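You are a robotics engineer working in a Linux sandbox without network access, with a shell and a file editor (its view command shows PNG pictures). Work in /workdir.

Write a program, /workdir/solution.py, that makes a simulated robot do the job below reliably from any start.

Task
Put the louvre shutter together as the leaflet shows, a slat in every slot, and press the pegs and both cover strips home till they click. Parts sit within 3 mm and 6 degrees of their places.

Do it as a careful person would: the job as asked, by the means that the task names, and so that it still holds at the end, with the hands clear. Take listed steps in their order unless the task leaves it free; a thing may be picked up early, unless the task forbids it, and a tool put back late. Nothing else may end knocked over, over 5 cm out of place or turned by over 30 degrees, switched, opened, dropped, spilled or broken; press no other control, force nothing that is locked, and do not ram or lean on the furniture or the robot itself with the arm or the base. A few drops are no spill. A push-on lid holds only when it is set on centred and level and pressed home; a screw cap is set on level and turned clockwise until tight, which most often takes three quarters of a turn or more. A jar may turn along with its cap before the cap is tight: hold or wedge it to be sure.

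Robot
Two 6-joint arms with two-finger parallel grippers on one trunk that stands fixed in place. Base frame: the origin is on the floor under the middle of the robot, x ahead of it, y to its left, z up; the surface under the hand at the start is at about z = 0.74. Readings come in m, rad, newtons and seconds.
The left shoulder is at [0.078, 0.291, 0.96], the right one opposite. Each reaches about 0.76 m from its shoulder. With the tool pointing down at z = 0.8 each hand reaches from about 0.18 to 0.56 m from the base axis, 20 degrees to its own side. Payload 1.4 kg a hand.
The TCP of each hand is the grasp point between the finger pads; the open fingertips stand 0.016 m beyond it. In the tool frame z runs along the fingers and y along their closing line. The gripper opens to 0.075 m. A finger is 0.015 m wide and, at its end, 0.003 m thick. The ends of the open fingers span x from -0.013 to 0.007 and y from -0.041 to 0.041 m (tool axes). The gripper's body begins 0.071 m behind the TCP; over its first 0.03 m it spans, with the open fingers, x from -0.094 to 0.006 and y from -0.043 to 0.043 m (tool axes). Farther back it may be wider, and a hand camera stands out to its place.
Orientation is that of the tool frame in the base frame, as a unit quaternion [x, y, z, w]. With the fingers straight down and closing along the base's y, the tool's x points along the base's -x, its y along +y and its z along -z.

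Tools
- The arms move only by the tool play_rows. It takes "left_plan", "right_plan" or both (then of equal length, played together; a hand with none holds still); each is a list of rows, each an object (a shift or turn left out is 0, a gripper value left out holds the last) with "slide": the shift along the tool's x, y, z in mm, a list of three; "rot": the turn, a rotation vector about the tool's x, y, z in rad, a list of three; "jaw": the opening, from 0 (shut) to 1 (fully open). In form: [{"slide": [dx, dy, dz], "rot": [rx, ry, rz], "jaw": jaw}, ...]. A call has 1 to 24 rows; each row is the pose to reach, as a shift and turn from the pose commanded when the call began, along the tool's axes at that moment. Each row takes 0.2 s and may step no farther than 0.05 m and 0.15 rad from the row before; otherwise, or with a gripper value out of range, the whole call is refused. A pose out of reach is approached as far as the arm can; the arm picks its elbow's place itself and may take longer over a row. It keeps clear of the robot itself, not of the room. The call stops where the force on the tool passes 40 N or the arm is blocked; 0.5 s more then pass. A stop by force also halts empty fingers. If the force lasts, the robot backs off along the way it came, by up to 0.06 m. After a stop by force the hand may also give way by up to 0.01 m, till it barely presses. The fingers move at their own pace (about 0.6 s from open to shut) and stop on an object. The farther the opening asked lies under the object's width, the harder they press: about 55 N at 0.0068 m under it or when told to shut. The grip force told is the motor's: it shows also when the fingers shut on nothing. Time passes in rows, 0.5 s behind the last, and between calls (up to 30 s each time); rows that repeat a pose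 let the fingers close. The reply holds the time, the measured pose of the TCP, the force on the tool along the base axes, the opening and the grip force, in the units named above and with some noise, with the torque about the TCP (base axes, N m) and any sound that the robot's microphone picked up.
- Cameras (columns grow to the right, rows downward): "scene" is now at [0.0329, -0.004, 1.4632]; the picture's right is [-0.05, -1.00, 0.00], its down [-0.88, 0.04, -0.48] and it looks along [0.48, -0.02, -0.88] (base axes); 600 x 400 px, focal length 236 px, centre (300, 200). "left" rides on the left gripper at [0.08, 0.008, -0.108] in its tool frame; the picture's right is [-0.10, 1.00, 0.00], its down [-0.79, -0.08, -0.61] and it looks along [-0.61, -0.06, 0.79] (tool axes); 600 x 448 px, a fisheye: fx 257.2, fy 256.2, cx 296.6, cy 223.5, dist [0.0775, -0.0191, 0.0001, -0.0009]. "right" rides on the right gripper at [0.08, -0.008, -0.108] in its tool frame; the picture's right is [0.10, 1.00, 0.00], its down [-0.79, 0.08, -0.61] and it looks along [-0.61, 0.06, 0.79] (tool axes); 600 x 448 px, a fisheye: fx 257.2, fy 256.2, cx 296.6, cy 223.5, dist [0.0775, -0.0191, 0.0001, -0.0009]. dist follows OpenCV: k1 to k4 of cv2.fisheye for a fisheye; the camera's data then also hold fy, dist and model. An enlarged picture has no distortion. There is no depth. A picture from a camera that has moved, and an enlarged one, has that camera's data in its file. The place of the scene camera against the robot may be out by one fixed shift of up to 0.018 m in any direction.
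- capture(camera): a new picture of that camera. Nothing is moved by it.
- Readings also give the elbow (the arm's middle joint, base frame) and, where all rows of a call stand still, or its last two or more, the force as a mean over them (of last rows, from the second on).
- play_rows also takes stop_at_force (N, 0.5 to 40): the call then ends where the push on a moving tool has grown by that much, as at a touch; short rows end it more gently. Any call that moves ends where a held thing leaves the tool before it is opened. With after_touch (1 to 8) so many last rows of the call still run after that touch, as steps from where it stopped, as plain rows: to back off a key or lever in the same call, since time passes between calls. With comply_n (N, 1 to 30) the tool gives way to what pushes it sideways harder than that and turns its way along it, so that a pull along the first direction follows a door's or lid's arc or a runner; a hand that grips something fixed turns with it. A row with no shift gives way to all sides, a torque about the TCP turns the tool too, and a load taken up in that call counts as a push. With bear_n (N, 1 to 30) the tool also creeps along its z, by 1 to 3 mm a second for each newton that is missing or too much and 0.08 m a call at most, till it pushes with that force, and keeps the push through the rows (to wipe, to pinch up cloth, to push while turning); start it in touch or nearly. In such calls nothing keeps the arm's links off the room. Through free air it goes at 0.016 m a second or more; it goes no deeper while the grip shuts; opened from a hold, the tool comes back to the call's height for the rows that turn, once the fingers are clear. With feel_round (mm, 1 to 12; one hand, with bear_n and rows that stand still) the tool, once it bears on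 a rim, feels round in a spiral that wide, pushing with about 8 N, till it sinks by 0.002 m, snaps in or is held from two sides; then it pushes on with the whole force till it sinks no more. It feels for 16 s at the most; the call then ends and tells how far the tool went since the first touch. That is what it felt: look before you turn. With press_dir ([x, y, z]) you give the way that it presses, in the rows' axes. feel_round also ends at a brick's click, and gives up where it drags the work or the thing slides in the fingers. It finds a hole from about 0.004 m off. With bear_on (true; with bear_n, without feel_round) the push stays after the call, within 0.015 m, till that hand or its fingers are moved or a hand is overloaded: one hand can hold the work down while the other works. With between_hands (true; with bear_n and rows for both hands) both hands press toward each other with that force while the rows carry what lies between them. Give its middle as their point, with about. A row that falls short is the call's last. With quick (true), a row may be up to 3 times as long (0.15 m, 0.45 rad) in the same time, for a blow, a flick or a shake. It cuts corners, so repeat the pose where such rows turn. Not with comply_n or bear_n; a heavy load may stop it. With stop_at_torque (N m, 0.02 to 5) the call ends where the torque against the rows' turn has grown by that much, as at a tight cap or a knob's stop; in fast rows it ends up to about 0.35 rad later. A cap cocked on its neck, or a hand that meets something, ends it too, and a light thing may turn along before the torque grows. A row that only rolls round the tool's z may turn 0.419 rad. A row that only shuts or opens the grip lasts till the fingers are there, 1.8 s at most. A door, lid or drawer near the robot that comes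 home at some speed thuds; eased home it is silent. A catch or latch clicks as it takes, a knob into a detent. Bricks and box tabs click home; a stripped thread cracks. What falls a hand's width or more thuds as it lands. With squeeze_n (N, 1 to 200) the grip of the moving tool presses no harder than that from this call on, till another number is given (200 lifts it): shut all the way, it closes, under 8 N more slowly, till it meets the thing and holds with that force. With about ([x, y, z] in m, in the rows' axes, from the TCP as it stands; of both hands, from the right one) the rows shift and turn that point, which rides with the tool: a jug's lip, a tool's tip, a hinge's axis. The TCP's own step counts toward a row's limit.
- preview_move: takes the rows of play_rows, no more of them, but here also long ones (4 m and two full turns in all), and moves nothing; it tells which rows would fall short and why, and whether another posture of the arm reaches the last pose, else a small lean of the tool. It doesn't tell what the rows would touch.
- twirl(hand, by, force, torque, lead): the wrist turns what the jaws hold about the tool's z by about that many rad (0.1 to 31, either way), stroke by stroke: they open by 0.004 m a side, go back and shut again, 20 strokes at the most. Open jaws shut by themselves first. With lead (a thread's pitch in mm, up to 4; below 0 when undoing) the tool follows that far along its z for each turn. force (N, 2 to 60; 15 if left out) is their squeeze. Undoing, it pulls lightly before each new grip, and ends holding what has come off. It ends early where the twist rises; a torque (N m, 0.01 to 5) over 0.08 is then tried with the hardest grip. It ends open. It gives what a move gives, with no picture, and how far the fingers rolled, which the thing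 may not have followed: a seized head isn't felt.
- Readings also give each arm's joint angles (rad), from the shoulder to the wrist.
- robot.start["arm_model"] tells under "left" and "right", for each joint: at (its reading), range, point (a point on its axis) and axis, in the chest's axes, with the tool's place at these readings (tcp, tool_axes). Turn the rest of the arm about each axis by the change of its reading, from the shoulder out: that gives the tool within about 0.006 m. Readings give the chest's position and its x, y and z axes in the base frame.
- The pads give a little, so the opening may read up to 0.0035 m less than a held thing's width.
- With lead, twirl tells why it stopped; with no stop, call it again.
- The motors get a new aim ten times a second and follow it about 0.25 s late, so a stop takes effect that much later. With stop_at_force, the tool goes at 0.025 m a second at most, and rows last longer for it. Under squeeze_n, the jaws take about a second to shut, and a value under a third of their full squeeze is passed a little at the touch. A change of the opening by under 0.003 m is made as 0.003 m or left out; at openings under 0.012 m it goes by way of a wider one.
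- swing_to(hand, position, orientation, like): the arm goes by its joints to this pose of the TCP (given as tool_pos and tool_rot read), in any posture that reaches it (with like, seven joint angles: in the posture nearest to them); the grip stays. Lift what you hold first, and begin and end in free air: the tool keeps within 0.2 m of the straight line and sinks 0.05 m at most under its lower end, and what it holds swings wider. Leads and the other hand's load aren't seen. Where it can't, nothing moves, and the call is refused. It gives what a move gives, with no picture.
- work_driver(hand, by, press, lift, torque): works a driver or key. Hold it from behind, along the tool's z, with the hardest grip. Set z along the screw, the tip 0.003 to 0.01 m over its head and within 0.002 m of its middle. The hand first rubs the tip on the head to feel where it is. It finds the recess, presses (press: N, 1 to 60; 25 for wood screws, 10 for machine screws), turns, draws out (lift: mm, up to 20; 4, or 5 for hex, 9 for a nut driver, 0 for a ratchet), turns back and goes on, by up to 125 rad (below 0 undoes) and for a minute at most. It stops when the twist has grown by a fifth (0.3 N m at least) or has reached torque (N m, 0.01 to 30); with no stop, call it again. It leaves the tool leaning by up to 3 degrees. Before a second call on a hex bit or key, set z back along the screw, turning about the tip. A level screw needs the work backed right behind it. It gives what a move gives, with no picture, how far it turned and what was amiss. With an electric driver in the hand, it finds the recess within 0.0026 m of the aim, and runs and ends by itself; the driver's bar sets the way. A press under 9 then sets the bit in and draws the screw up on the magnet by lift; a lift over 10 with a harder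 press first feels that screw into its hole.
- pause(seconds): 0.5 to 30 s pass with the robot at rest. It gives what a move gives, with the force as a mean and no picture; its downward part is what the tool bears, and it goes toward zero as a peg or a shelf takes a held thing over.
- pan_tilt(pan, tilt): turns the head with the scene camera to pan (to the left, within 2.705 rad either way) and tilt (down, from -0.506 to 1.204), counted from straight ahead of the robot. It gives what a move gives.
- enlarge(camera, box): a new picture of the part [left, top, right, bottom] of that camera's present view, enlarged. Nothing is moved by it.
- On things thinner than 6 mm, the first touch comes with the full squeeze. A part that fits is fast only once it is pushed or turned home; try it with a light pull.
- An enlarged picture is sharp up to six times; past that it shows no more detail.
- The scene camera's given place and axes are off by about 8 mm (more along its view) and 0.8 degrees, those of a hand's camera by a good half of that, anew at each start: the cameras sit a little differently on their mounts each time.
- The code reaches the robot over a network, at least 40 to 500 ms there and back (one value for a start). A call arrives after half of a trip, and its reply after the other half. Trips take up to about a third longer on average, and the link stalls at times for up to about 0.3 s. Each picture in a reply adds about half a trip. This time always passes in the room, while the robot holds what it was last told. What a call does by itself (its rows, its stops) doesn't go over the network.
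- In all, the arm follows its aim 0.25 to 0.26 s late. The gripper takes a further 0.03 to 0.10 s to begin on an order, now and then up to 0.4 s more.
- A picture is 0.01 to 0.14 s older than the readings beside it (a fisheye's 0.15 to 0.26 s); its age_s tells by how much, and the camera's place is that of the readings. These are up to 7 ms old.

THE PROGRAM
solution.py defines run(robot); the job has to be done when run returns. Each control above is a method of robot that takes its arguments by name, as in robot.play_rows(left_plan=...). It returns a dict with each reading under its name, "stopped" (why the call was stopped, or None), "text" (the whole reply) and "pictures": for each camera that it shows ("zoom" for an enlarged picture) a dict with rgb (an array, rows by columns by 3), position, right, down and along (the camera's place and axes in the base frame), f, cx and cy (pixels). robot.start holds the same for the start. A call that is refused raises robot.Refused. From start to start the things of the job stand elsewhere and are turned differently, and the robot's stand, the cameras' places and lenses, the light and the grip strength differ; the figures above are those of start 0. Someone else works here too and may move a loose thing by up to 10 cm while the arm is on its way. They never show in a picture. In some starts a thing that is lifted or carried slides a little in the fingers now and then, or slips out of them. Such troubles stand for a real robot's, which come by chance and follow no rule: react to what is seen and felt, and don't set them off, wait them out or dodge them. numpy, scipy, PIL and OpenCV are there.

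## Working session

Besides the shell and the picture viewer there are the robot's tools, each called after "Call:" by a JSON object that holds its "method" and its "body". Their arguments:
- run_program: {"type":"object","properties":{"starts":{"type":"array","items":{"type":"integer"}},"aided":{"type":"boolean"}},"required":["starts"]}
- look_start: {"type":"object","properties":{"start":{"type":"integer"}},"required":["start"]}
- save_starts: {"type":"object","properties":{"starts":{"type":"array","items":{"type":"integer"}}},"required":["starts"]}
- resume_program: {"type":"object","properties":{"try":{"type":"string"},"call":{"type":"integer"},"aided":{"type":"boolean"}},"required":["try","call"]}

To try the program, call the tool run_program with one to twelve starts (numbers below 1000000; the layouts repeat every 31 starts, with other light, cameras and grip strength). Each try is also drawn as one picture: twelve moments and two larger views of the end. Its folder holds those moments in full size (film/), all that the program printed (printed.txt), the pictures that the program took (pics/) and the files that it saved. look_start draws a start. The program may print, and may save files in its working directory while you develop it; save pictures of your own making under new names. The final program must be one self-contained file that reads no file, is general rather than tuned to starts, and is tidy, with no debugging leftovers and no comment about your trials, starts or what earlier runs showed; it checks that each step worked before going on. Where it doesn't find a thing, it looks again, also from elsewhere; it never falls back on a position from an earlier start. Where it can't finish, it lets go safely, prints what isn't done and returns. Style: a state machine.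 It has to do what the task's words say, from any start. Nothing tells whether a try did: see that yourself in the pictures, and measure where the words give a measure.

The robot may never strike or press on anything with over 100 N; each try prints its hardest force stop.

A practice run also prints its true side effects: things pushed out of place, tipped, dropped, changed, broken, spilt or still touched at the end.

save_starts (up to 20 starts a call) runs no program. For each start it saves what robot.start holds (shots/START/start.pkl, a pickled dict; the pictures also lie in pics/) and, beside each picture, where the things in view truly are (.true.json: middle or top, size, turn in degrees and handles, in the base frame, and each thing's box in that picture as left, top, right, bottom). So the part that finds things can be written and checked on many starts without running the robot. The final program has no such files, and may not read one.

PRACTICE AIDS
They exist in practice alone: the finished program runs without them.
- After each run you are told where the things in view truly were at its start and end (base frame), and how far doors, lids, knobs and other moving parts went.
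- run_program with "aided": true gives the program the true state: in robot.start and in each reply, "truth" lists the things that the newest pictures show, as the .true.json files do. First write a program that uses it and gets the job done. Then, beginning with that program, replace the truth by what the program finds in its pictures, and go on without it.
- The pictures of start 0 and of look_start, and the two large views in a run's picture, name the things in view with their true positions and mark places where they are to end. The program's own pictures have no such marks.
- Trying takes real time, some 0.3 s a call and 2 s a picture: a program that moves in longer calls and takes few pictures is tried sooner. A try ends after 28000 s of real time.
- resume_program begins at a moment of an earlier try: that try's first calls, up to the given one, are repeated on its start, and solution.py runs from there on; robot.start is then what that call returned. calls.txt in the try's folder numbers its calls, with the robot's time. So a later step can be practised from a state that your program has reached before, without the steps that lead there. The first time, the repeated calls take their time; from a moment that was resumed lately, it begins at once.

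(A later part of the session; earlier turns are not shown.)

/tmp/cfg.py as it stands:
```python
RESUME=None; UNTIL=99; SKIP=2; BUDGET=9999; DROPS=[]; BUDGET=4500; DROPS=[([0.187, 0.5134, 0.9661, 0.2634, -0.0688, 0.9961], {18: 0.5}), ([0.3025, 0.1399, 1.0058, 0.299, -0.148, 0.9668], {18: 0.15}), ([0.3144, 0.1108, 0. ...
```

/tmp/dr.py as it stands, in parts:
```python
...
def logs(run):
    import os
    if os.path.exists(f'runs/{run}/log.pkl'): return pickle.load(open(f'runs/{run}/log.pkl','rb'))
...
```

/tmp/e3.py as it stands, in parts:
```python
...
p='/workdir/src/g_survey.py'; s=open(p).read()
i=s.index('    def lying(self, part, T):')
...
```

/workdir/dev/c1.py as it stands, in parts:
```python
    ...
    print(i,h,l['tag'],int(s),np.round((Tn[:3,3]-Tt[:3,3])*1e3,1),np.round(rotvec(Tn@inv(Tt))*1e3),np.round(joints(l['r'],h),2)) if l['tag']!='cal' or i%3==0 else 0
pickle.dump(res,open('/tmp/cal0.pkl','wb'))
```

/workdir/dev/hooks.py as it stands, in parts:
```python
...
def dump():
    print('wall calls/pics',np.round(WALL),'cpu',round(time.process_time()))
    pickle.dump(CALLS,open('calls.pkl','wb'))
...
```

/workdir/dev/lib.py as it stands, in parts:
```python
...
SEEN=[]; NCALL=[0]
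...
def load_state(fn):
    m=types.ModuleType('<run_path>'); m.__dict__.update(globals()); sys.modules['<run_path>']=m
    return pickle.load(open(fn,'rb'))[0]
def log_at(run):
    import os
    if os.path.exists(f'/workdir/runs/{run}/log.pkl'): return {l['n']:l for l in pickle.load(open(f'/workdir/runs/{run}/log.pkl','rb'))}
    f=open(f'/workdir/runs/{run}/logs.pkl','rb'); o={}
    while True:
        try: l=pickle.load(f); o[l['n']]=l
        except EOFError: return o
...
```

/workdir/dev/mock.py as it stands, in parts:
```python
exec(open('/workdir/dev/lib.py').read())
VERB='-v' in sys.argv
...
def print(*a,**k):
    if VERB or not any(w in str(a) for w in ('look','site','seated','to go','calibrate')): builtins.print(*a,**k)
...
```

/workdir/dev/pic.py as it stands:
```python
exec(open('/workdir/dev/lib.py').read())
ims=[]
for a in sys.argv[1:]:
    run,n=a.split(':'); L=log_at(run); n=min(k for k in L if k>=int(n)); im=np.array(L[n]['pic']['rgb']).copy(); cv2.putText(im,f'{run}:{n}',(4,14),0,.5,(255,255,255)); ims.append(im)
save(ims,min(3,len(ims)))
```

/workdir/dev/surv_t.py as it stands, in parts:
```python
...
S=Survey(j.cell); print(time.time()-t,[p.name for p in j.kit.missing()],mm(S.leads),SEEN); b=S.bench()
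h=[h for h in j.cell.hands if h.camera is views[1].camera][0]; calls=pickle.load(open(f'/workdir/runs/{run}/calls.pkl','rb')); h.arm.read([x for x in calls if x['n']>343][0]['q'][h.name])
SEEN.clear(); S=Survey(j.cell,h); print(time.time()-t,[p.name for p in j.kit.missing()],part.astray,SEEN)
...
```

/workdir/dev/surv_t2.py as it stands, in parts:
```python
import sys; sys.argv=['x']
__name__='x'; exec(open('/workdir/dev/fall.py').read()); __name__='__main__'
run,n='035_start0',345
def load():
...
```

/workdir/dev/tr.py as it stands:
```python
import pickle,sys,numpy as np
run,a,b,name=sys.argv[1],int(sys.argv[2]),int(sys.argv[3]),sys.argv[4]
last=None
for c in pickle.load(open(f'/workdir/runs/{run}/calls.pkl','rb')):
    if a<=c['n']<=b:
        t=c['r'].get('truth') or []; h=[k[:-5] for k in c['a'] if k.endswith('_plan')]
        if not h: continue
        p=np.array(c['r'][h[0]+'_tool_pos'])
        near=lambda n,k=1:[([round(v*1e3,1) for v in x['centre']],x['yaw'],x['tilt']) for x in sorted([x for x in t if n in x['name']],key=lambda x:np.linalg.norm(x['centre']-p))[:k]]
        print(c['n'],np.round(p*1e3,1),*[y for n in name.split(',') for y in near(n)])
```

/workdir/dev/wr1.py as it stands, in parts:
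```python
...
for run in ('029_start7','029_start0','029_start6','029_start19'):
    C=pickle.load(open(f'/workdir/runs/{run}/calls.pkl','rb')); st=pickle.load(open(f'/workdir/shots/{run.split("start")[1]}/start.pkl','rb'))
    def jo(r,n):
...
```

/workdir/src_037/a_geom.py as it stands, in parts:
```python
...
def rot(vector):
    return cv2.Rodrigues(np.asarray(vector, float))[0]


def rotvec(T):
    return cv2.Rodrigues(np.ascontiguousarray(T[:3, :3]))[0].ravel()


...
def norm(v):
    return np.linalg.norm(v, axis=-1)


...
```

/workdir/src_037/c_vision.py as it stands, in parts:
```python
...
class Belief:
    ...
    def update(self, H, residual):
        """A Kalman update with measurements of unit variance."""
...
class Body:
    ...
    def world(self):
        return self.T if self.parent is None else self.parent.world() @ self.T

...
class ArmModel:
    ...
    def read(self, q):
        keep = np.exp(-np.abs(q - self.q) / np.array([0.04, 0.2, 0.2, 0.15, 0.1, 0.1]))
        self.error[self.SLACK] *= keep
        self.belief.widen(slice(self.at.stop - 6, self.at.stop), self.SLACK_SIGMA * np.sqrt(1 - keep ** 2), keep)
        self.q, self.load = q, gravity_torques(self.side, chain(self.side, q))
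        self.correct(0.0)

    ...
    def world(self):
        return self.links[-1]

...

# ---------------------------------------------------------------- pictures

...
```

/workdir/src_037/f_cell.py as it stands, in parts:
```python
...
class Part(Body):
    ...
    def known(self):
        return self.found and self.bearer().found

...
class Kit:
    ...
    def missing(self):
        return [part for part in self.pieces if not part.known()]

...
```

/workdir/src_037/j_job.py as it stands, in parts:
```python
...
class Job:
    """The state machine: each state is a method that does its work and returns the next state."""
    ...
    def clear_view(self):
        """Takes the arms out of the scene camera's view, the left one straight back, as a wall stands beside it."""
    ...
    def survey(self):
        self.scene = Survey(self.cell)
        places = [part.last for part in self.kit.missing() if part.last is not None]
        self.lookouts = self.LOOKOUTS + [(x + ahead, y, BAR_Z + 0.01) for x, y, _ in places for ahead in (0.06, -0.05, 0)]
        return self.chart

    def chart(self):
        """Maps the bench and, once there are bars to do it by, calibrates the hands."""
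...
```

View /tmp/a.png

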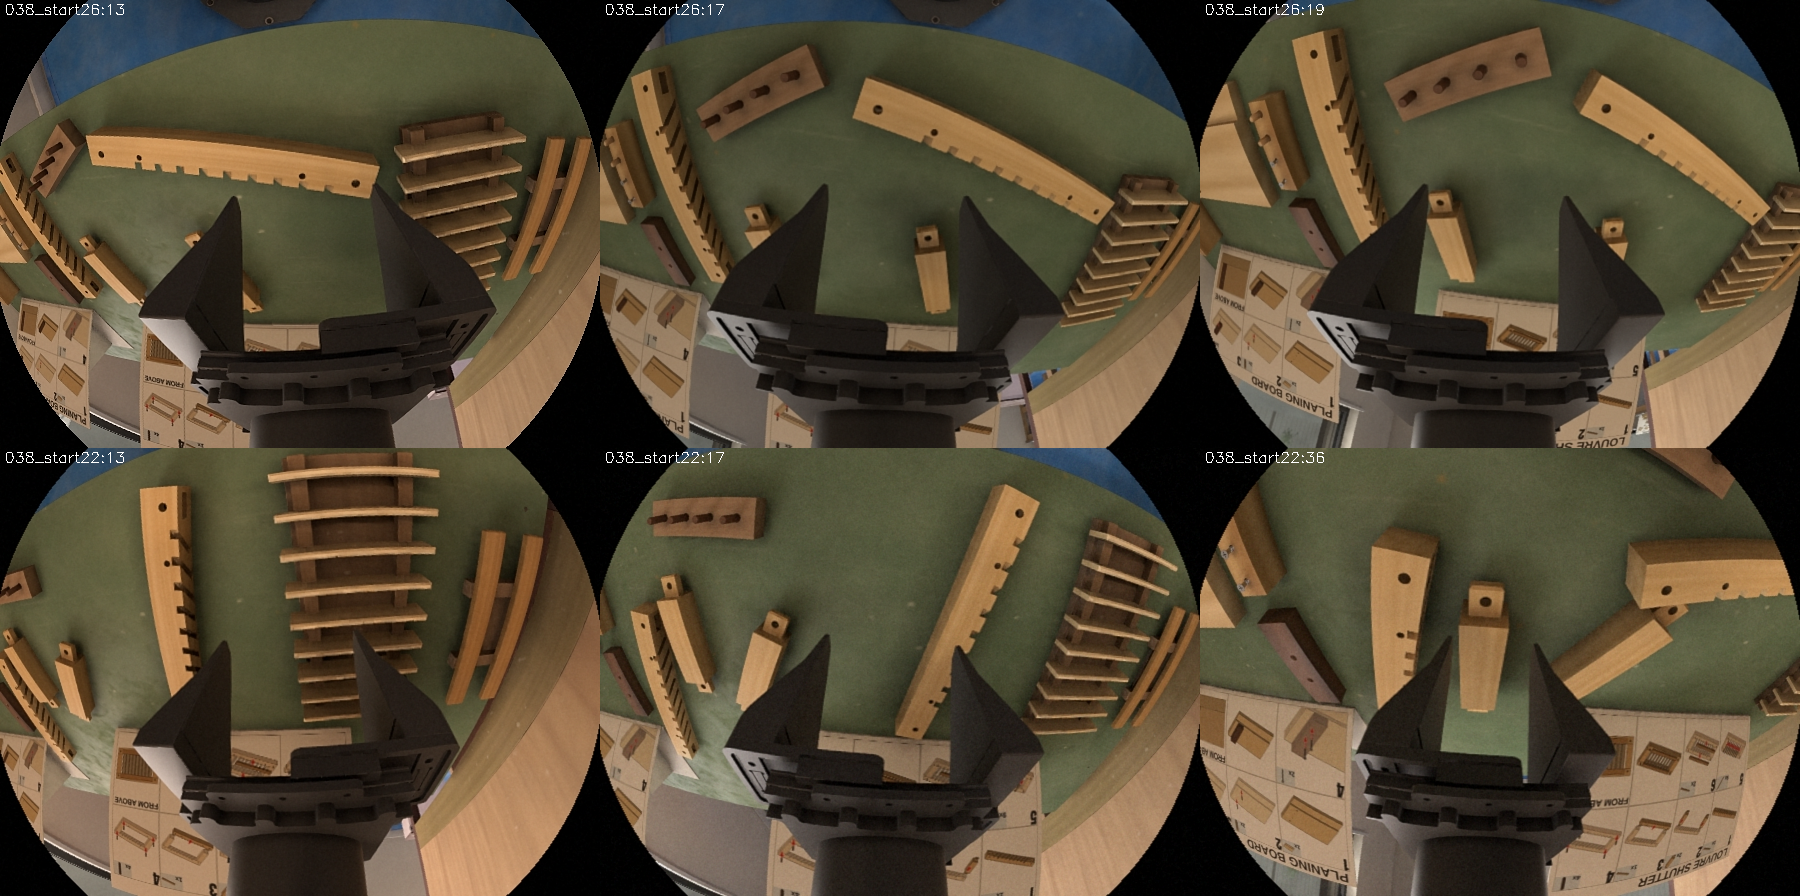

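```bash
cd /workdir && cat > dev/cal.py <<'EOF'
"""cal.py [-f] run... : survey + calibration with the current source on recorded replies"""
exec(open('/workdir/dev/lib.py').read())
import os,builtins
def mm(v): return np.round(np.asarray(v)*1e3,1)
def say(*a): pass
class Replay:
    class Refused(Exception): pass
    def __init__(s,run):
        s.start=pickle.load(open(f'/workdir/shots/{run.split("start")[1]}/start.pkl','rb'))
        s.calls=[c for c in pickle.load(open(f'/workdir/runs/{run}/calls.pkl','rb')) if c['n']<40]; s.pics={}
        f=open(f'/workdir/runs/{run}/logs.pkl','rb')
        while True:
            l=pickle.load(f)
            if l['n']>40: break
            s.pics[l['n']]=l
        s.k=0; s.n=0
    def step(s,**a):
        c=s.calls[s.k]; s.k+=1; s.n=NCALL[0]=c['n']; return c['r']
    play_rows=pause=pan_tilt=step
    def near(s,camera,box):
        hi=s.calls[s.k]['n']; L=[l for n,l in s.pics.items() if s.n<n<hi and l['cam']==camera and (l['box'] is None)==(box is None)]
        return min(L,key=lambda l:0 if box is None else np.abs(np.array(l['box'])-box).sum())['pic']
    def capture(s,camera): return {'pictures':{camera:s.near(camera,None)}}
    def enlarge(s,camera,box): return {'pictures':{'zoom':s.near(camera,box)}}
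def errors(j,run):
    s=run.split('start')[1]; tr=json.load(open(f'/workdir/shots/{s}/pics/000_scene.true.json')); tr=tr['things'] if isinstance(tr,dict) else tr
    t=[c['r']['truth'] for c in j.cell.robot.calls if c['r'].get('truth')]; T=sum(t,[])+tr
    P=[p for p in j.kit.pieces if p.known()]; A=np.array([p.world()[:3,3] for p in P])
    B=np.array([min((np.array(x['centre']) for x in T if p.name in x['name'] and 'centre' in x),key=lambda c:norm(c-a)) for p,a in zip(P,A)])
    ok=norm(A-B)<.06; a,b=A[ok,:2]-A[ok,:2].mean(0),B[ok,:2]-B[ok,:2].mean(0); z=(a@[1,-1j]*(b@[1,1j])).sum(); R=rot((0,0,np.angle(z)))[:2,:2]
    e=(A[:,:2]-A[ok,:2].mean(0))@R.T-(B[:,:2]-B[ok,:2].mean(0)); m=j.cell.head.parent
    return f'shift {mm((A-B)[ok].mean(0)[:2])} yaw {np.angle(z)*1e3:.0f} scale {((a*a).sum()/abs(z)-1)*1e3:.0f} bars {mm(norm(e[:4]))} rest {mm(np.median(norm(e[4:])))} max {mm(norm(e[4:]).max())} cam z {(m.T[2,3]-j.cell.robot.pics[min(n for n,l in j.cell.robot.pics.items() if l["cam"]=="scene")]["pic"]["position"][2])*1e3:.0f} tilt {mm(rotvec(m.T)[:2])}'
def surveyed(run,fresh=False):
    fn=f'/tmp/cal/{run}.pkl'; os.makedirs('/tmp/cal',exist_ok=True)
    m=types.ModuleType('<run_path>'); m.__dict__.update(globals()); sys.modules['<run_path>']=m
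    if os.path.exists(fn) and not fresh: return pickle.load(open(fn,'rb'))
    j=Job(Replay(run)); j.clear_view(); SEEN.clear(); j.survey(); j.seen=list(SEEN); pickle.dump(j,open(fn,'wb')); return j
if __name__=='__main__':
  for run in [a for a in sys.argv[1:] if a[0]!='-']:
    t=time.time(); j=surveyed(run,'-f' in sys.argv); print('##',run,round(time.time()-t),'s',*[s for s in j.seen if s[:4] not in ('slat','peg:')],[p.name for p in j.kit.missing()]); print('   ',errors(j,run))
    try: j.chart()
    except Exception as e: print('   !!',repr(e))
    print('   ',errors(j,run)); print('    R',mm(j.cell.right.arm.error[:12]).round(),'L',mm(j.cell.left.arm.error[:12]).round())
EOF
head -c 600 shots/22/pics/000_scene.true.json; echo; (python3 dev/cal.py 038_start22 038_start20 > /tmp/o1.txt 2>&1 & python3 dev/cal.py 038_start26 038_start23 > /tmp/o2.txt 2>&1; wait); cut -c1-260 /tmp/o1.txt /tmp/o2.txt
```

```text
{"time_s": 0.0, "things": [{"name": "slotted stile", "centre": [0.463, -0.038, 0.756], "size": [0.31, 0.036, 0.032], "yaw": 167.0, "tilt": 0, "foot_top_z": [0.74, 0.772], "box": [285, 155, 309, 248]}, {"name": "slotted stile", "centre": [0.59, -0.464, 0.756], "size": [0.31, 0.036, 0.032], "yaw": -13.0, "tilt": 0, "foot_top_z": [0.74, 0.772], "box": [413, 164, 433, 196]}, {"name": "tenoned rail", "centre": [0.527, -0.266, 0.756], "size": [0.036, 0.172, 0.032], "yaw": -117.0, "tilt": 0, "foot_top_z": [0.74, 0.772], "box": [363, 153, 377, 183]}, {"name": "tenoned rail", "centre": [0.485, -0.368, 
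## 038_start22 36 s stile:0.88/463/33.4 stile:0.81/463/2.1 wider0.59>0.61 stile:0.59/463/30.1 stile:0.67/463/1.7 rail:0.85/259/1.3 rail:0.87/206/1.7 peg holder:0.91/188/3.0 strip:0.87/176/3.9 strip:0.78/176/1.7 []
Traceback (most recent call last):
  File "/workdir/dev/cal.py", line 40, in <module>
    t=time.time(); j=surveyed(run,'-f' in sys.argv); print('##',run,round(time.time()-t),'s',*[s for s in j.seen if s[:4] not in ('slat','peg:')],[p.name for p in j.kit.missing()]); print('   ',errors(j,run))
                                                                                                                                                                                                  ~~~~~~^^^^^^^
  File "/workdir/dev/cal.py", line 29, in errors
    B=np.array([min((np.array(x['centre']) for x in T if p.name in x['name'] and 'centre' in x),key=lambda c:norm(c-a)) for p,a in zip(P,A)])
                ~~~^^^^^^^^^^^^^^^^^^^^^^^^^^^^^^^^^^^^^^^^^^^^^^^^^^^^^^^^^^^^^^^^^^^^^^^^^^^^^^^^^^^^^^^^^^^^^^^^^^^^
ValueError: min() iterable argument is empty
## 038_start26 40 s stile:0.87/463/22.1 stile:0.91/463/2.9 stile:0.94/463/0.3 stile:0.85/451/15.9 stile:0.93/451/1.9 rail:0.85/256/1.5 rail:0.83/257/1.7 peg holder:0.96/188/2.7 strip:0.92/176/1.6 strip:0.88/137/1.4 []
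Traceback (most recent call last):
  File "/workdir/dev/cal.py", line 40, in <module>
    t=time.time(); j=surveyed(run,'-f' in sys.argv); print('##',run,round(time.time()-t),'s',*[s for s in j.seen if s[:4] not in ('slat','peg:')],[p.name for p in j.kit.missing()]); print('   ',errors(j,run))
                                                                                                                                                                                                  ~~~~~~^^^^^^^
  File "/workdir/dev/cal.py", line 29, in errors
    B=np.array([min((np.array(x['centre']) for x in T if p.name in x['name'] and 'centre' in x),key=lambda c:norm(c-a)) for p,a in zip(P,A)])
                ~~~^^^^^^^^^^^^^^^^^^^^^^^^^^^^^^^^^^^^^^^^^^^^^^^^^^^^^^^^^^^^^^^^^^^^^^^^^^^^^^^^^^^^^^^^^^^^^^^^^^^^
ValueError: min() iterable argument is empty
```

```bash
cd /workdir && python3 -c "
import json; print([t['name'] for t in json.load(open('shots/22/pics/000_scene.true.json'))['things']])
import pickle; c=pickle.load(open('runs/038_start22/calls.pkl','rb')); print([(x['n'],[t['name'] for t in x['r'].get('truth') or []][:40]) for x in c[:4]])
"; sed -i 's/P=\[p for p in j.kit.pieces if p.known()\]/P=[p for p in j.kit.pieces if p.known() and any(p.name in x["name"] for x in T)]/' dev/cal.py;  (python3 dev/cal.py 038_start22 038_start20 > /tmp/o1.txt 2>&1 & python3 dev/cal.py 038_start26 038_start23 > /tmp/o2.txt 2>&1; wait); cut -c1-260 /tmp/o1.txt /tmp/o2.txt
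```

```text
['slotted stile', 'slotted stile', 'tenoned rail', 'tenoned rail', 'louvre slat', 'louvre slat', 'louvre slat', 'louvre slat', 'louvre slat', 'louvre slat', 'louvre slat', 'louvre slat', 'louvre slat', 'walnut peg', 'walnut peg', 'walnut peg']
[(1, ['slotted stile', 'slotted stile', 'tenoned rail', 'tenoned rail', 'louvre slat', 'louvre slat', 'louvre slat', 'louvre slat', 'louvre slat', 'louvre slat', 'louvre slat', 'louvre slat', 'louvre slat', 'walnut peg', 'walnut peg', 'walnut peg']), (2, ['slotted stile', 'slotted stile', 'tenoned rail', 'tenoned rail', 'louvre slat', 'louvre slat', 'louvre slat', 'louvre slat', 'louvre slat', 'louvre slat', 'louvre slat', 'louvre slat', 'louvre slat', 'walnut peg', 'walnut peg', 'walnut peg']), (3, ['slotted stile', 'slotted stile', 'tenoned rail', 'tenoned rail', 'louvre slat', 'louvre slat', 'louvre slat', 'louvre slat', 'louvre slat', 'louvre slat', 'louvre slat', 'louvre slat', 'louvre slat', 'walnut peg', 'walnut peg', 'walnut peg']), (4, ['slotted stile', 'slotted stile', 'tenoned rail', 'tenoned rail', 'louvre slat', 'louvre slat', 'louvre slat', 'louvre slat', 'louvre slat', 'louvre slat', 'louvre slat', 'louvre slat', 'louvre slat', 'walnut peg', 'walnut peg', 'walnut peg'])]
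## 038_start22 0 s stile:0.88/463/33.4 stile:0.81/463/2.1 wider0.59>0.61 stile:0.59/463/30.1 stile:0.67/463/1.7 rail:0.85/259/1.3 rail:0.87/206/1.7 peg holder:0.91/188/3.0 strip:0.87/176/3.9 strip:0.78/176/1.7 []
    shift [  5.2 -16.8] yaw 10 scale -9 bars [ 0.9 18.5  5.5  2.4] rest 2.6 max 34.8 cam z 24 tilt [-7.4  0.8]
12 calibrate stile:0.91/313/19.6 stile:0.66/256/5.1 rail:0.72/242/0.4 rail:0.60/136/0.1
16 calibrate stile:0.90/421/37.4 wider0.27>0.45 rail:0.27/225/3.3 stile:0.68/426/4.4 wider0.06>0.52 rail:0.06/144/0.1
    shift [  5.2 -16.3] yaw 10 scale -9 bars [ 0.9 18.8  5.5  2.5] rest 2.7 max 34.8 cam z 23 tilt [-6.9  0.7]
    R [ -7.  -9.   6.   5.  -0. -14.  -8.  -0.   9.  38. -21.   2.] L [  8. -13.   3.  -2.  -3.  -7.   3.  -0.  -4.   2.   6.   7.]
## 038_start20 44 s stile:0.92/463/12.4 stile:0.95/463/0.7 stile:0.94/463/0.3 stile:0.89/420/3.9 stile:0.87/451/2.2 rail:0.93/258/1.4 rail:0.81/259/0.6 peg holder:0.97/188/2.2 strip:0.81/162/3.4 strip:0.96/176/0.7 []
    shift [ 8.8 -9.2] yaw 9 scale 10 bars [1.5 1.4 2.5 1.8] rest 2.1 max 29.7 cam z 10 tilt [-9.5 10.7]
12 calibrate rail:0.84/254/20.7 stile:0.76/250/2.7 rail:0.67/215/0.5 stile:0.85/300/0.8
16 calibrate stile:0.89/431/18.2 rail:0.76/250/6.4 rail:0.75/256/0.1 stile:0.85/228/0.5
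    shift [ 8.9 -9.3] yaw 9 scale 10 bars [1.4 1.3 2.6 1.7] rest 2.1 max 29.7 cam z 10 tilt [-9.7 10.5]
    R [11. -5.  6.  2.  2.  1. -2. -0. -1. 11. 17. -3.] L [ 6. -6.  2.  1. -5.  2. -3. -3. -6. -8.  3. 20.]
## 038_start26 0 s stile:0.87/463/22.1 stile:0.91/463/2.9 stile:0.94/463/0.3 stile:0.85/451/15.9 stile:0.93/451/1.9 rail:0.85/256/1.5 rail:0.83/257/1.7 peg holder:0.96/188/2.7 strip:0.92/176/1.6 strip:0.88/137/1.4 []
    shift [-15.3  -5.2] yaw 1 scale 7 bars [2.8 3.2 2.3 3.2] rest 2.2 max 28.5 cam z 4 tilt [ -6.4 -14. ]
12 calibrate stile:0.92/449/24.5 stile:0.81/328/1.1 rail:0.72/247/0.4 rail:0.70/110/0.3
16 calibrate stile:0.93/449/20.9 wider0.13>0.58 stile:0.13/365/0.9 wider0.50>0.66 rail:0.50/151/0.5 wider0.07>0.42 rail:0.07/84/0.6
18 calibrate stile:0.84/356/7.1 wider0.15>0.43 rail:0.15/215/2.0 wider0.10>0.66 rail:0.10/71/0.1 wider0.23>0.62 stile:0.23/314/2.3
20 calibrate wider0.58>0.60 stile:0.58/451/6.4 wider0.44>0.55 rail:0.44/220/10.4 wider0.27>0.48 rail:0.27/193/10.2 wider0.15>0.31 stile:0.15/258/15.5
   !! Setback('the right camera does not find the bars')
    shift [-15.3  -5.3] yaw 1 scale 7 bars [2.8 3.2 2.3 3. ] rest 2.2 max 28.5 cam z 4 tilt [ -6.6 -14.1]
    R [ 17.  -5.  16.  11.  39. -10.   2.   7.   8.  65. -33.   1.] L [ -8.  11.   3. -10.   4.  -7.   8.  -5.  -1.   7. -42. -20.]
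## 038_start23 50 s stile:0.95/463/4.2 stile:0.98/463/0.6 stile:0.93/463/9.8 stile:0.97/463/0.6 rail:0.88/262/1.2 rail:0.75/256/0.5 peg holder:0.97/188/0.9 ['strip', 'strip']
    shift [3.1 4.7] yaw 6 scale 0 bars [0.6 0.4 0.4 0.2] rest 0.2 max 0.8 cam z -3 tilt [-0.1  6.2]
12 calibrate stile:0.95/278/18.0 rail:0.89/250/2.6 stile:0.84/268/0.8 rail:0.73/249/0.3
16 calibrate stile:0.93/376/15.3 stile:0.92/360/1.5 rail:0.87/250/1.3 rail:0.90/215/0.4
    shift [3.1 4.5] yaw 6 scale 0 bars [0.6 0.5 0.6 0.3] rest 0.2 max 0.8 cam z -3 tilt [-0.4  6.3]
    R [ -3.   9.   5.  -4.   0. -16.  -5.  -3.  -5.  -6. -14.  42.] L [ -7.   8.  -6.  10. -12.  -0.  12. -14. -18. -25.   1.  -6.]
```

```bash
cd /workdir && sed -n 1,12p runs/038_start24/out.txt | cut -c1-200; python3 dev/tr.py 038_start24 36 49 "stile,rail,peg"; python3 dev/pic.py 038_start24:4 038_start24:33 038_start24:43 038_start24:49 038_start24:50 038_start23:6
```

```text
4 SURVEY 181 s; missing [] stile:0.93/463/0.9 stile:0.95/463/1.1 stile:0.95/463/0.1 stile:0.94/433/3.7 stile:0.96/451/1.7 rail:0.89/263/2.3 rail:0.93/263/2.7 peg holder:0.97/188/1.2 slat:0.87/176/5.8 
13 calibrate stile:0.69/236/33.7 stile:0.84/361/8.3 rail:0.80/251/1.2
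17 calibrate stile:0.92/326/19.4 rail:0.92/247/2.6 rail:0.87/250/2.0 stile:0.91/252/0.1
site [ 0.376 -0.092] 111 0.024 7.7 34.6
site [ 0.376 -0.012] 101 0.033 7.8 36.7
site [ 0.392 -0.044] 111 0.04 8.0 40.1
site [0.328 0.02 ] 91 0.018 8.0 36.8
site [ 0.408 -0.124] 121 0.04 8.1 39.7
SITE [35]
=== 18 t=67.1 wall=330 seat 0 right rail lay! 2.8 roll 0.0 taken [-20.   0.   8.] lean [0.25 0.  ]
20 r look rail:0.91/196/1.7
22 r look rail:0.89/189/0.2
36 [ 552.6 -135.7  793.8] ([558.0, -69.0, 756.0], -95.0, 0) ([510.0, -312.0, 756.0], -90.0, 0) ([266.0, -200.0, 765.0], 88.0, 0)
38 [ 549.5 -124.9  761.5] ([558.0, -69.0, 756.0], -95.0, 0) ([510.0, -312.0, 756.0], -90.0, 0) ([266.0, -200.0, 765.0], 88.0, 0)
39 [ 549.9 -125.   761.2] ([556.0, -68.0, 756.0], -96.0, 0) ([510.0, -312.0, 756.0], -90.0, 0) ([266.0, -200.0, 765.0], 88.0, 0)
40 [ 551.8 -127.3  788.2] ([557.0, -68.0, 781.0], -96.0, 0) ([510.0, -312.0, 756.0], -90.0, 0) ([266.0, -200.0, 765.0], 88.0, 0)
41 [303.5 -72.4 804.7] ([300.0, -130.0, 790.0], 86.0, 6) ([336.0, -181.0, 756.0], 175.0, 0) ([364.0, -272.0, 765.0], 36.0, 0)
42 [292.5 -70.6 808.8] ([312.0, -126.0, 798.0], 110.0, 2) ([353.0, -172.0, 756.0], -172.0, 0) ([371.0, -280.0, 765.0], 29.0, 0)
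44 [299.5 -78.4 791.8] ([320.0, -134.0, 788.0], 111.0, 4) ([353.0, -172.0, 756.0], -172.0, 0) ([373.0, -283.0, 766.0], 22.0, 6)
45 [299.1 -77.7 783.2] ([320.0, -132.0, 790.0], 111.0, 13) ([354.0, -172.0, 756.0], -172.0, 0) ([373.0, -282.0, 766.0], 15.0, 5)
46 [299.7 -78.4 785.2] ([320.0, -132.0, 791.0], 111.0, 13) ([354.0, -172.0, 756.0], -172.0, 0) ([373.0, -282.0, 766.0], 15.0, 5)
47 [299.2 -79.3 785.4] ([314.0, -136.0, 781.0], 105.0, 30) ([355.0, -172.0, 756.0], -173.0, 0) ([373.0, -282.0, 766.0], 14.0, 6)
48 [293.6 -69.7 819.3] ([292.0, -141.0, 769.0], 102.0, 91) ([355.0, -172.0, 756.0], -173.0, 0) ([373.0, -282.0, 766.0], 15.0, 5)
```

View /tmp/a.png

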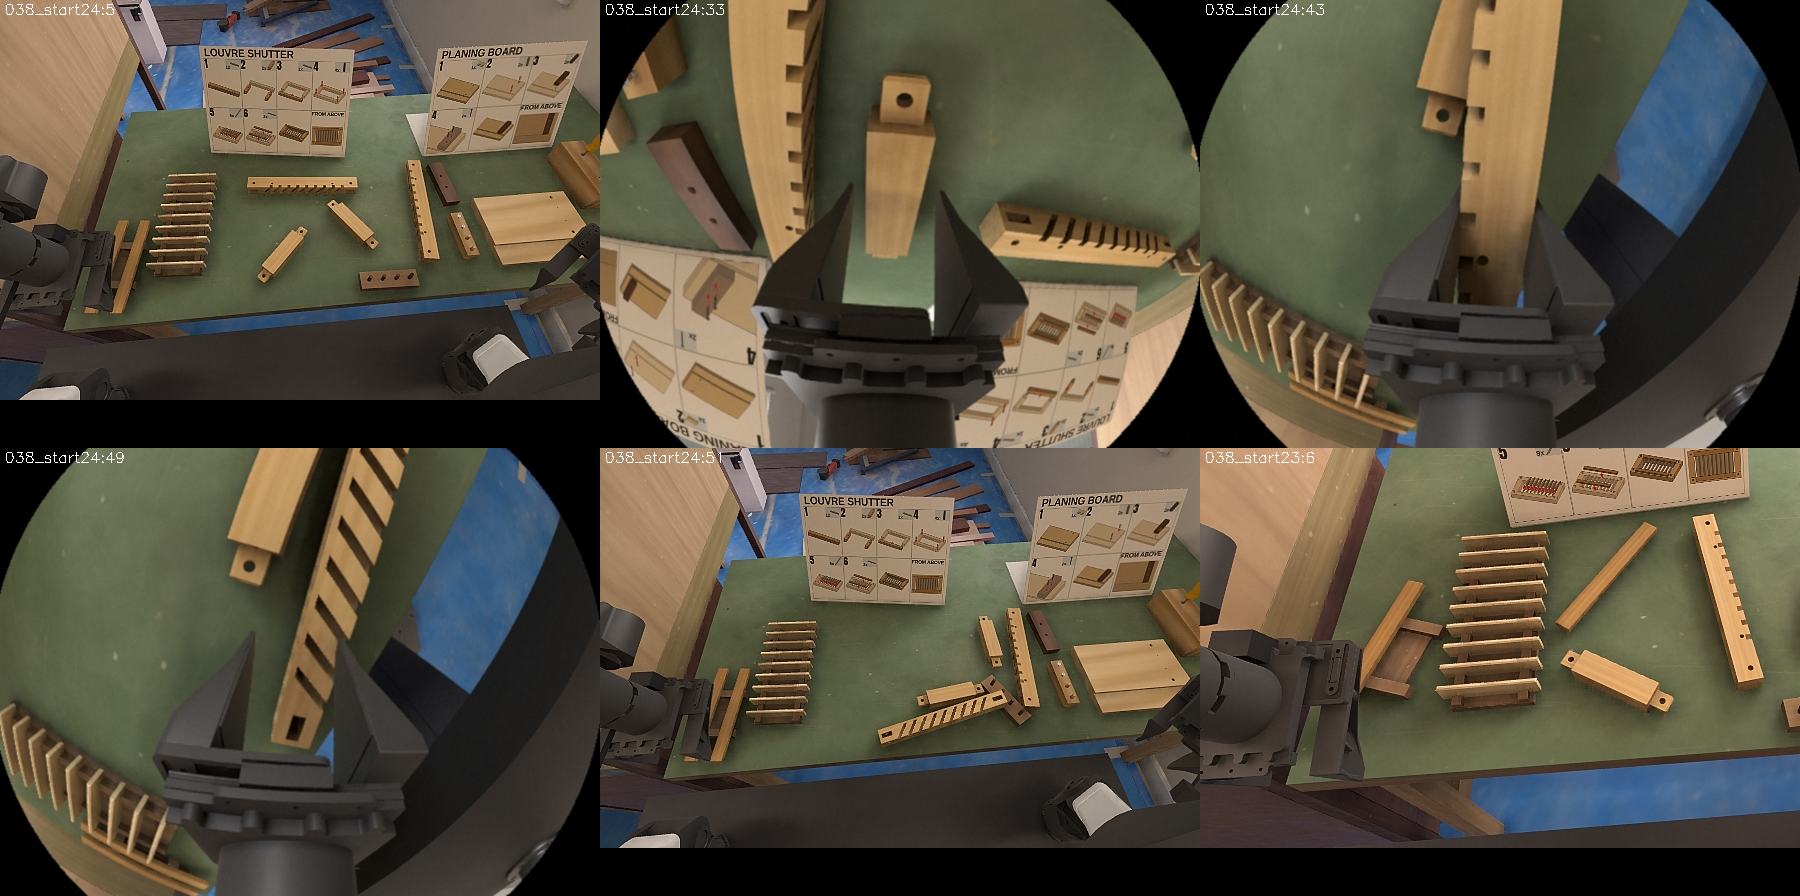

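```bash
cd /workdir && grep -H "^route" runs/03[4-8]_*/out.txt | cut -c1-120; grep -v "^site" runs/038_start23/out.txt | cut -c1-250 | sed -n 1,32p; python3 - <<'EOF'
import cv2,numpy as np
ims=[cv2.imread(f'/workdir/shots/{s}/pics/000_{c}.png') for s,c in ((23,'scene'),(23,'left'))]
ims=[cv2.resize(i[:400],None,fx=1.5,fy=1.5) for i in ims]
cv2.imwrite('/tmp/a.png',np.hstack(ims))
EOF
```

```text
runs/034_start13/out.txt:route [-0.012 -0.009 -0.006 -0.013 -0.078]
runs/034_start16/out.txt:route [-0.016 -0.003 -0.002 -0.003 -0.003]
runs/034_start17/out.txt:route [-0.033 -0.022 -0.022 -0.016 -0.015]
runs/034_start17/out.txt:route [-0.002 -0.004 -0.018 -0.046 -0.095]
runs/034_start17/out.txt:route [-0.011 -0.009 -0.024 -0.058 -0.094]
runs/034_start17/out.txt:route [-0.013 -0.021 -0.019 -0.069 -0.091]
runs/034_start17/out.txt:route [-0.013 -0.009 -0.018 -0.026 -0.07 ]
runs/034_start17/out.txt:route [-0.035 -0.004 -0.016 -0.026 -0.07 ]
runs/034_start17/out.txt:route [-0.005 -0.011 -0.014 -0.061 -0.094]
runs/034_start19/out.txt:route [-0.041 -0.054 -0.034 -0.053 -0.083]
runs/034_start19/out.txt:route [-0.006 -0.002 -0.016 -0.044 -0.095]
runs/034_start6/out.txt:route [-0.004 -0.013 -0.    -0.02  -0.091]
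runs/034_start6/out.txt:route [-0.008 -0.001 -0.001 -0.035 -0.056]
runs/035_start0/out.txt:route [-0.034 -0.066 -0.068 -0.07  -0.07 ]
runs/035_start12/out.txt:route [-0.002 -0.001 -0.002 -0.    -0.024]
runs/035_start13/out.txt:route [-0.012 -0.009 -0.007 -0.009 -0.073]
runs/035_start15/out.txt:route [-0.022 -0.022 -0.022 -0.017 -0.016]
runs/035_start3/out.txt:route [-0.005 -0.001 -0.002 -0.023 -0.071]
runs/035_start4/out.txt:route [-0.007 -0.007 -0.009 -0.012 -0.04 ]
runs/036_start0/out.txt:route [-0.036 -0.071 -0.076 -0.076 -0.076]
runs/036_start0/out.txt:route [-0.01  -0.002 -0.002 -0.046 -0.075]
runs/036_start1/out.txt:route [-0.002 -0.012 -0.    -0.035 -0.103]
runs/036_start17/out.txt:route [-0.013 -0.002 -0.028 -0.029 -0.068]
runs/036_start17/out.txt:route [-0.039 -0.028 -0.028 -0.022 -0.022]
runs/036_start17/out.txt:route [-0.004 -0.005 -0.02  -0.051 -0.1  ]
runs/036_start17/out.txt:route [-0.01  -0.011 -0.019 -0.066 -0.099]
runs/036_start17/out.txt:route [-0.008 -0.019 -0.02  -0.063 -0.095]
runs/036_start17/out.txt:route [-0.019 -0.008 -0.02  -0.028 -0.075]
runs/036_start17/out.txt:route [-0.041 -0.006 -0.018 -0.028 -0.076]
runs/036_start17/out.txt:route [-0.012 -0.015 -0.018 -0.066 -0.1  ]
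runs/036_start19/out.txt:route [-0.044 -0.056 -0.036 -0.057 -0.086]
runs/036_start5/out.txt:route [-0.035 -0.016 -0.004 -0.006 -0.014]
runs/036_start5/out.txt:route [-0.025 -0.004 -0.006 -0.004 -0.003]
runs/036_start6/out.txt:route [-0.005 -0.004 -0.02  -0.05  -0.096]
runs/038_start19/out.txt:route [-0.043 -0.056 -0.036 -0.058 -0.086]
runs/038_start19/out.txt:route [-0.012 -0.003 -0.014 -0.052 -0.101]
runs/038_start21/out.txt:route [-0.007 -0.002 -0.005 -0.007 -0.077]
runs/038_start23/out.txt:route [-0.006 -0.032 -0.023 -0.026 -0.087]
runs/038_start24/out.txt:route [-0.046 -0.059 -0.068 -0.055 -0.075]
runs/038_start29/out.txt:route [-0.028 -0.01  -0.04  -0.074 -0.105]
runs/038_start30/out.txt:route [-0.007 -0.041 -0.037 -0.032 -0.091]
PLAN {16: 0.6}
4 SURVEY 215 s; missing ['strip', 'strip'] stile:0.95/463/4.2 stile:0.98/463/0.6 stile:0.93/463/9.8 stile:0.97/463/0.6 rail:0.88/262/1.2 rail:0.75/256/0.5 peg holder:0.97/188/0.9 slat:0.70/176/4.5 slat:0.83/176/0.4 slat:0.86/176/0.4 slat:0.85/176/0.8
13 calibrate stile:0.95/278/18.0 rail:0.89/250/2.6 stile:0.84/268/0.8 rail:0.73/249/0.3
17 calibrate stile:0.93/376/15.3 stile:0.92/360/1.5 rail:0.87/250/1.3 rail:0.90/215/0.4
18 SEARCH [400. -80. 806.]
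   missing ['strip', 'strip'] astray []
21 SEARCH [400. 200. 806.]
   missing ['strip', 'strip'] astray []
25 SEARCH [ 400. -350.  806.]
   missing ['strip', 'strip'] astray []
28 SEARCH [550. -80. 806.]
   missing ['strip', 'strip'] astray []
30 SEARCH [550. 200. 806.]
   missing ['strip', 'strip'] astray []
34 SEARCH [ 550. -350.  806.]
   missing ['strip', 'strip'] astray []
Setback: not found: strip, strip
38 SURVEY 24 s; missing ['strip', 'strip'] stile:0.95/463/0.1 stile:0.95/463/0.1 rail:0.87/263/0.2 rail:0.75/256/0.2 peg holder:0.96/188/0.0 slat:0.72/176/0.2 slat:0.86/176/0.2 slat:0.88/176/0.2 slat:0.88/176/0.2 slat:0.84/176/0.1 slat:0.86/176/0.1 s
41 SEARCH [400. -80. 806.]
   missing ['strip', 'strip'] astray []
44 SEARCH [400. 200. 806.]
   missing ['strip', 'strip'] astray []
48 SEARCH [ 400. -350.  806.]
   missing ['strip', 'strip'] astray []
51 SEARCH [550. -80. 806.]
   missing ['strip', 'strip'] astray []
53 SEARCH [550. 200. 806.]
   missing [] astray []
SITE [37]
=== 57 t=295.2 wall=740 seat 0 left rail lay! 2.9 roll 0.0 taken [0. 0. 8.] lean [0. 0.]
59 l look rail:0.95/193/1.2
61 l look rail:0.94/187/0.7
```

View /tmp/a.png

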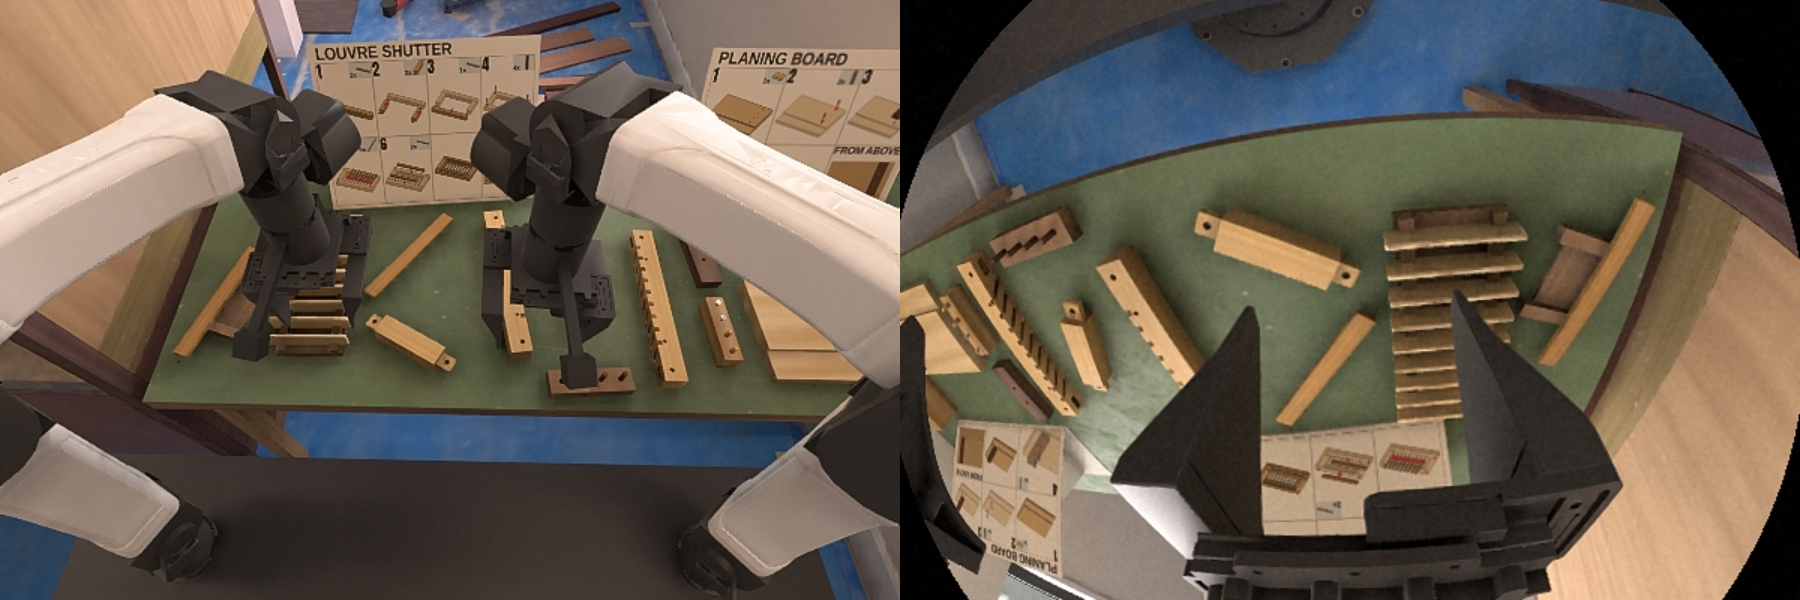

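```bash
cd /workdir; wc -l src/*.py; cat mk.sh; cat /tmp/ed1.py; ls runs | tail -30
```

```text
   186 src/a_geom.py
   263 src/b_parts.py
   312 src/c_vision.py
   103 src/d_search.py
   182 src/e_hand.py
   332 src/f_cell.py
   282 src/g_survey.py
   467 src/h_plan.py
   525 src/i_work.py
   268 src/j_job.py
  2920 total
#!/bin/bash
# ./mk.sh            -> final;  ./mk.sh 'CFG' [scripts] -> dev
cd /workdir
if [ -z "$1" ]; then cat src/*.py | grep -v '#dbg$' > solution.py
else echo "RESUME=None; UNTIL=99; SKIP=2; BUDGET=9999; DROPS=[]; $1" > /tmp/cfg.py; shift; cat src/*.py /tmp/cfg.py dev/hooks.py "$@" > solution.py; fi
python3 -m py_compile solution.py && python3 -m pyflakes solution.py 2>/dev/null | head
import re
def sub(fn,a,b,n=1):
    p='/workdir/src/'+fn; s=open(p).read(); assert s.count(a)>=1,(fn,a); assert n==0 or s.count(a)==n,(fn,a,s.count(a)); open(p,'w').write(s.replace(a,b))
035_start15
035_start16
035_start18
035_start3
035_start4
035_start9
036_start0
036_start1
036_start10
036_start11
036_start12
036_start17
036_start18
036_start19
036_start2
036_start4
036_start5
036_start6
038_start19
038_start20
038_start21
038_start22
038_start23
038_start24
038_start25
038_start26
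038_start27
038_start28
038_start29
038_start30
```

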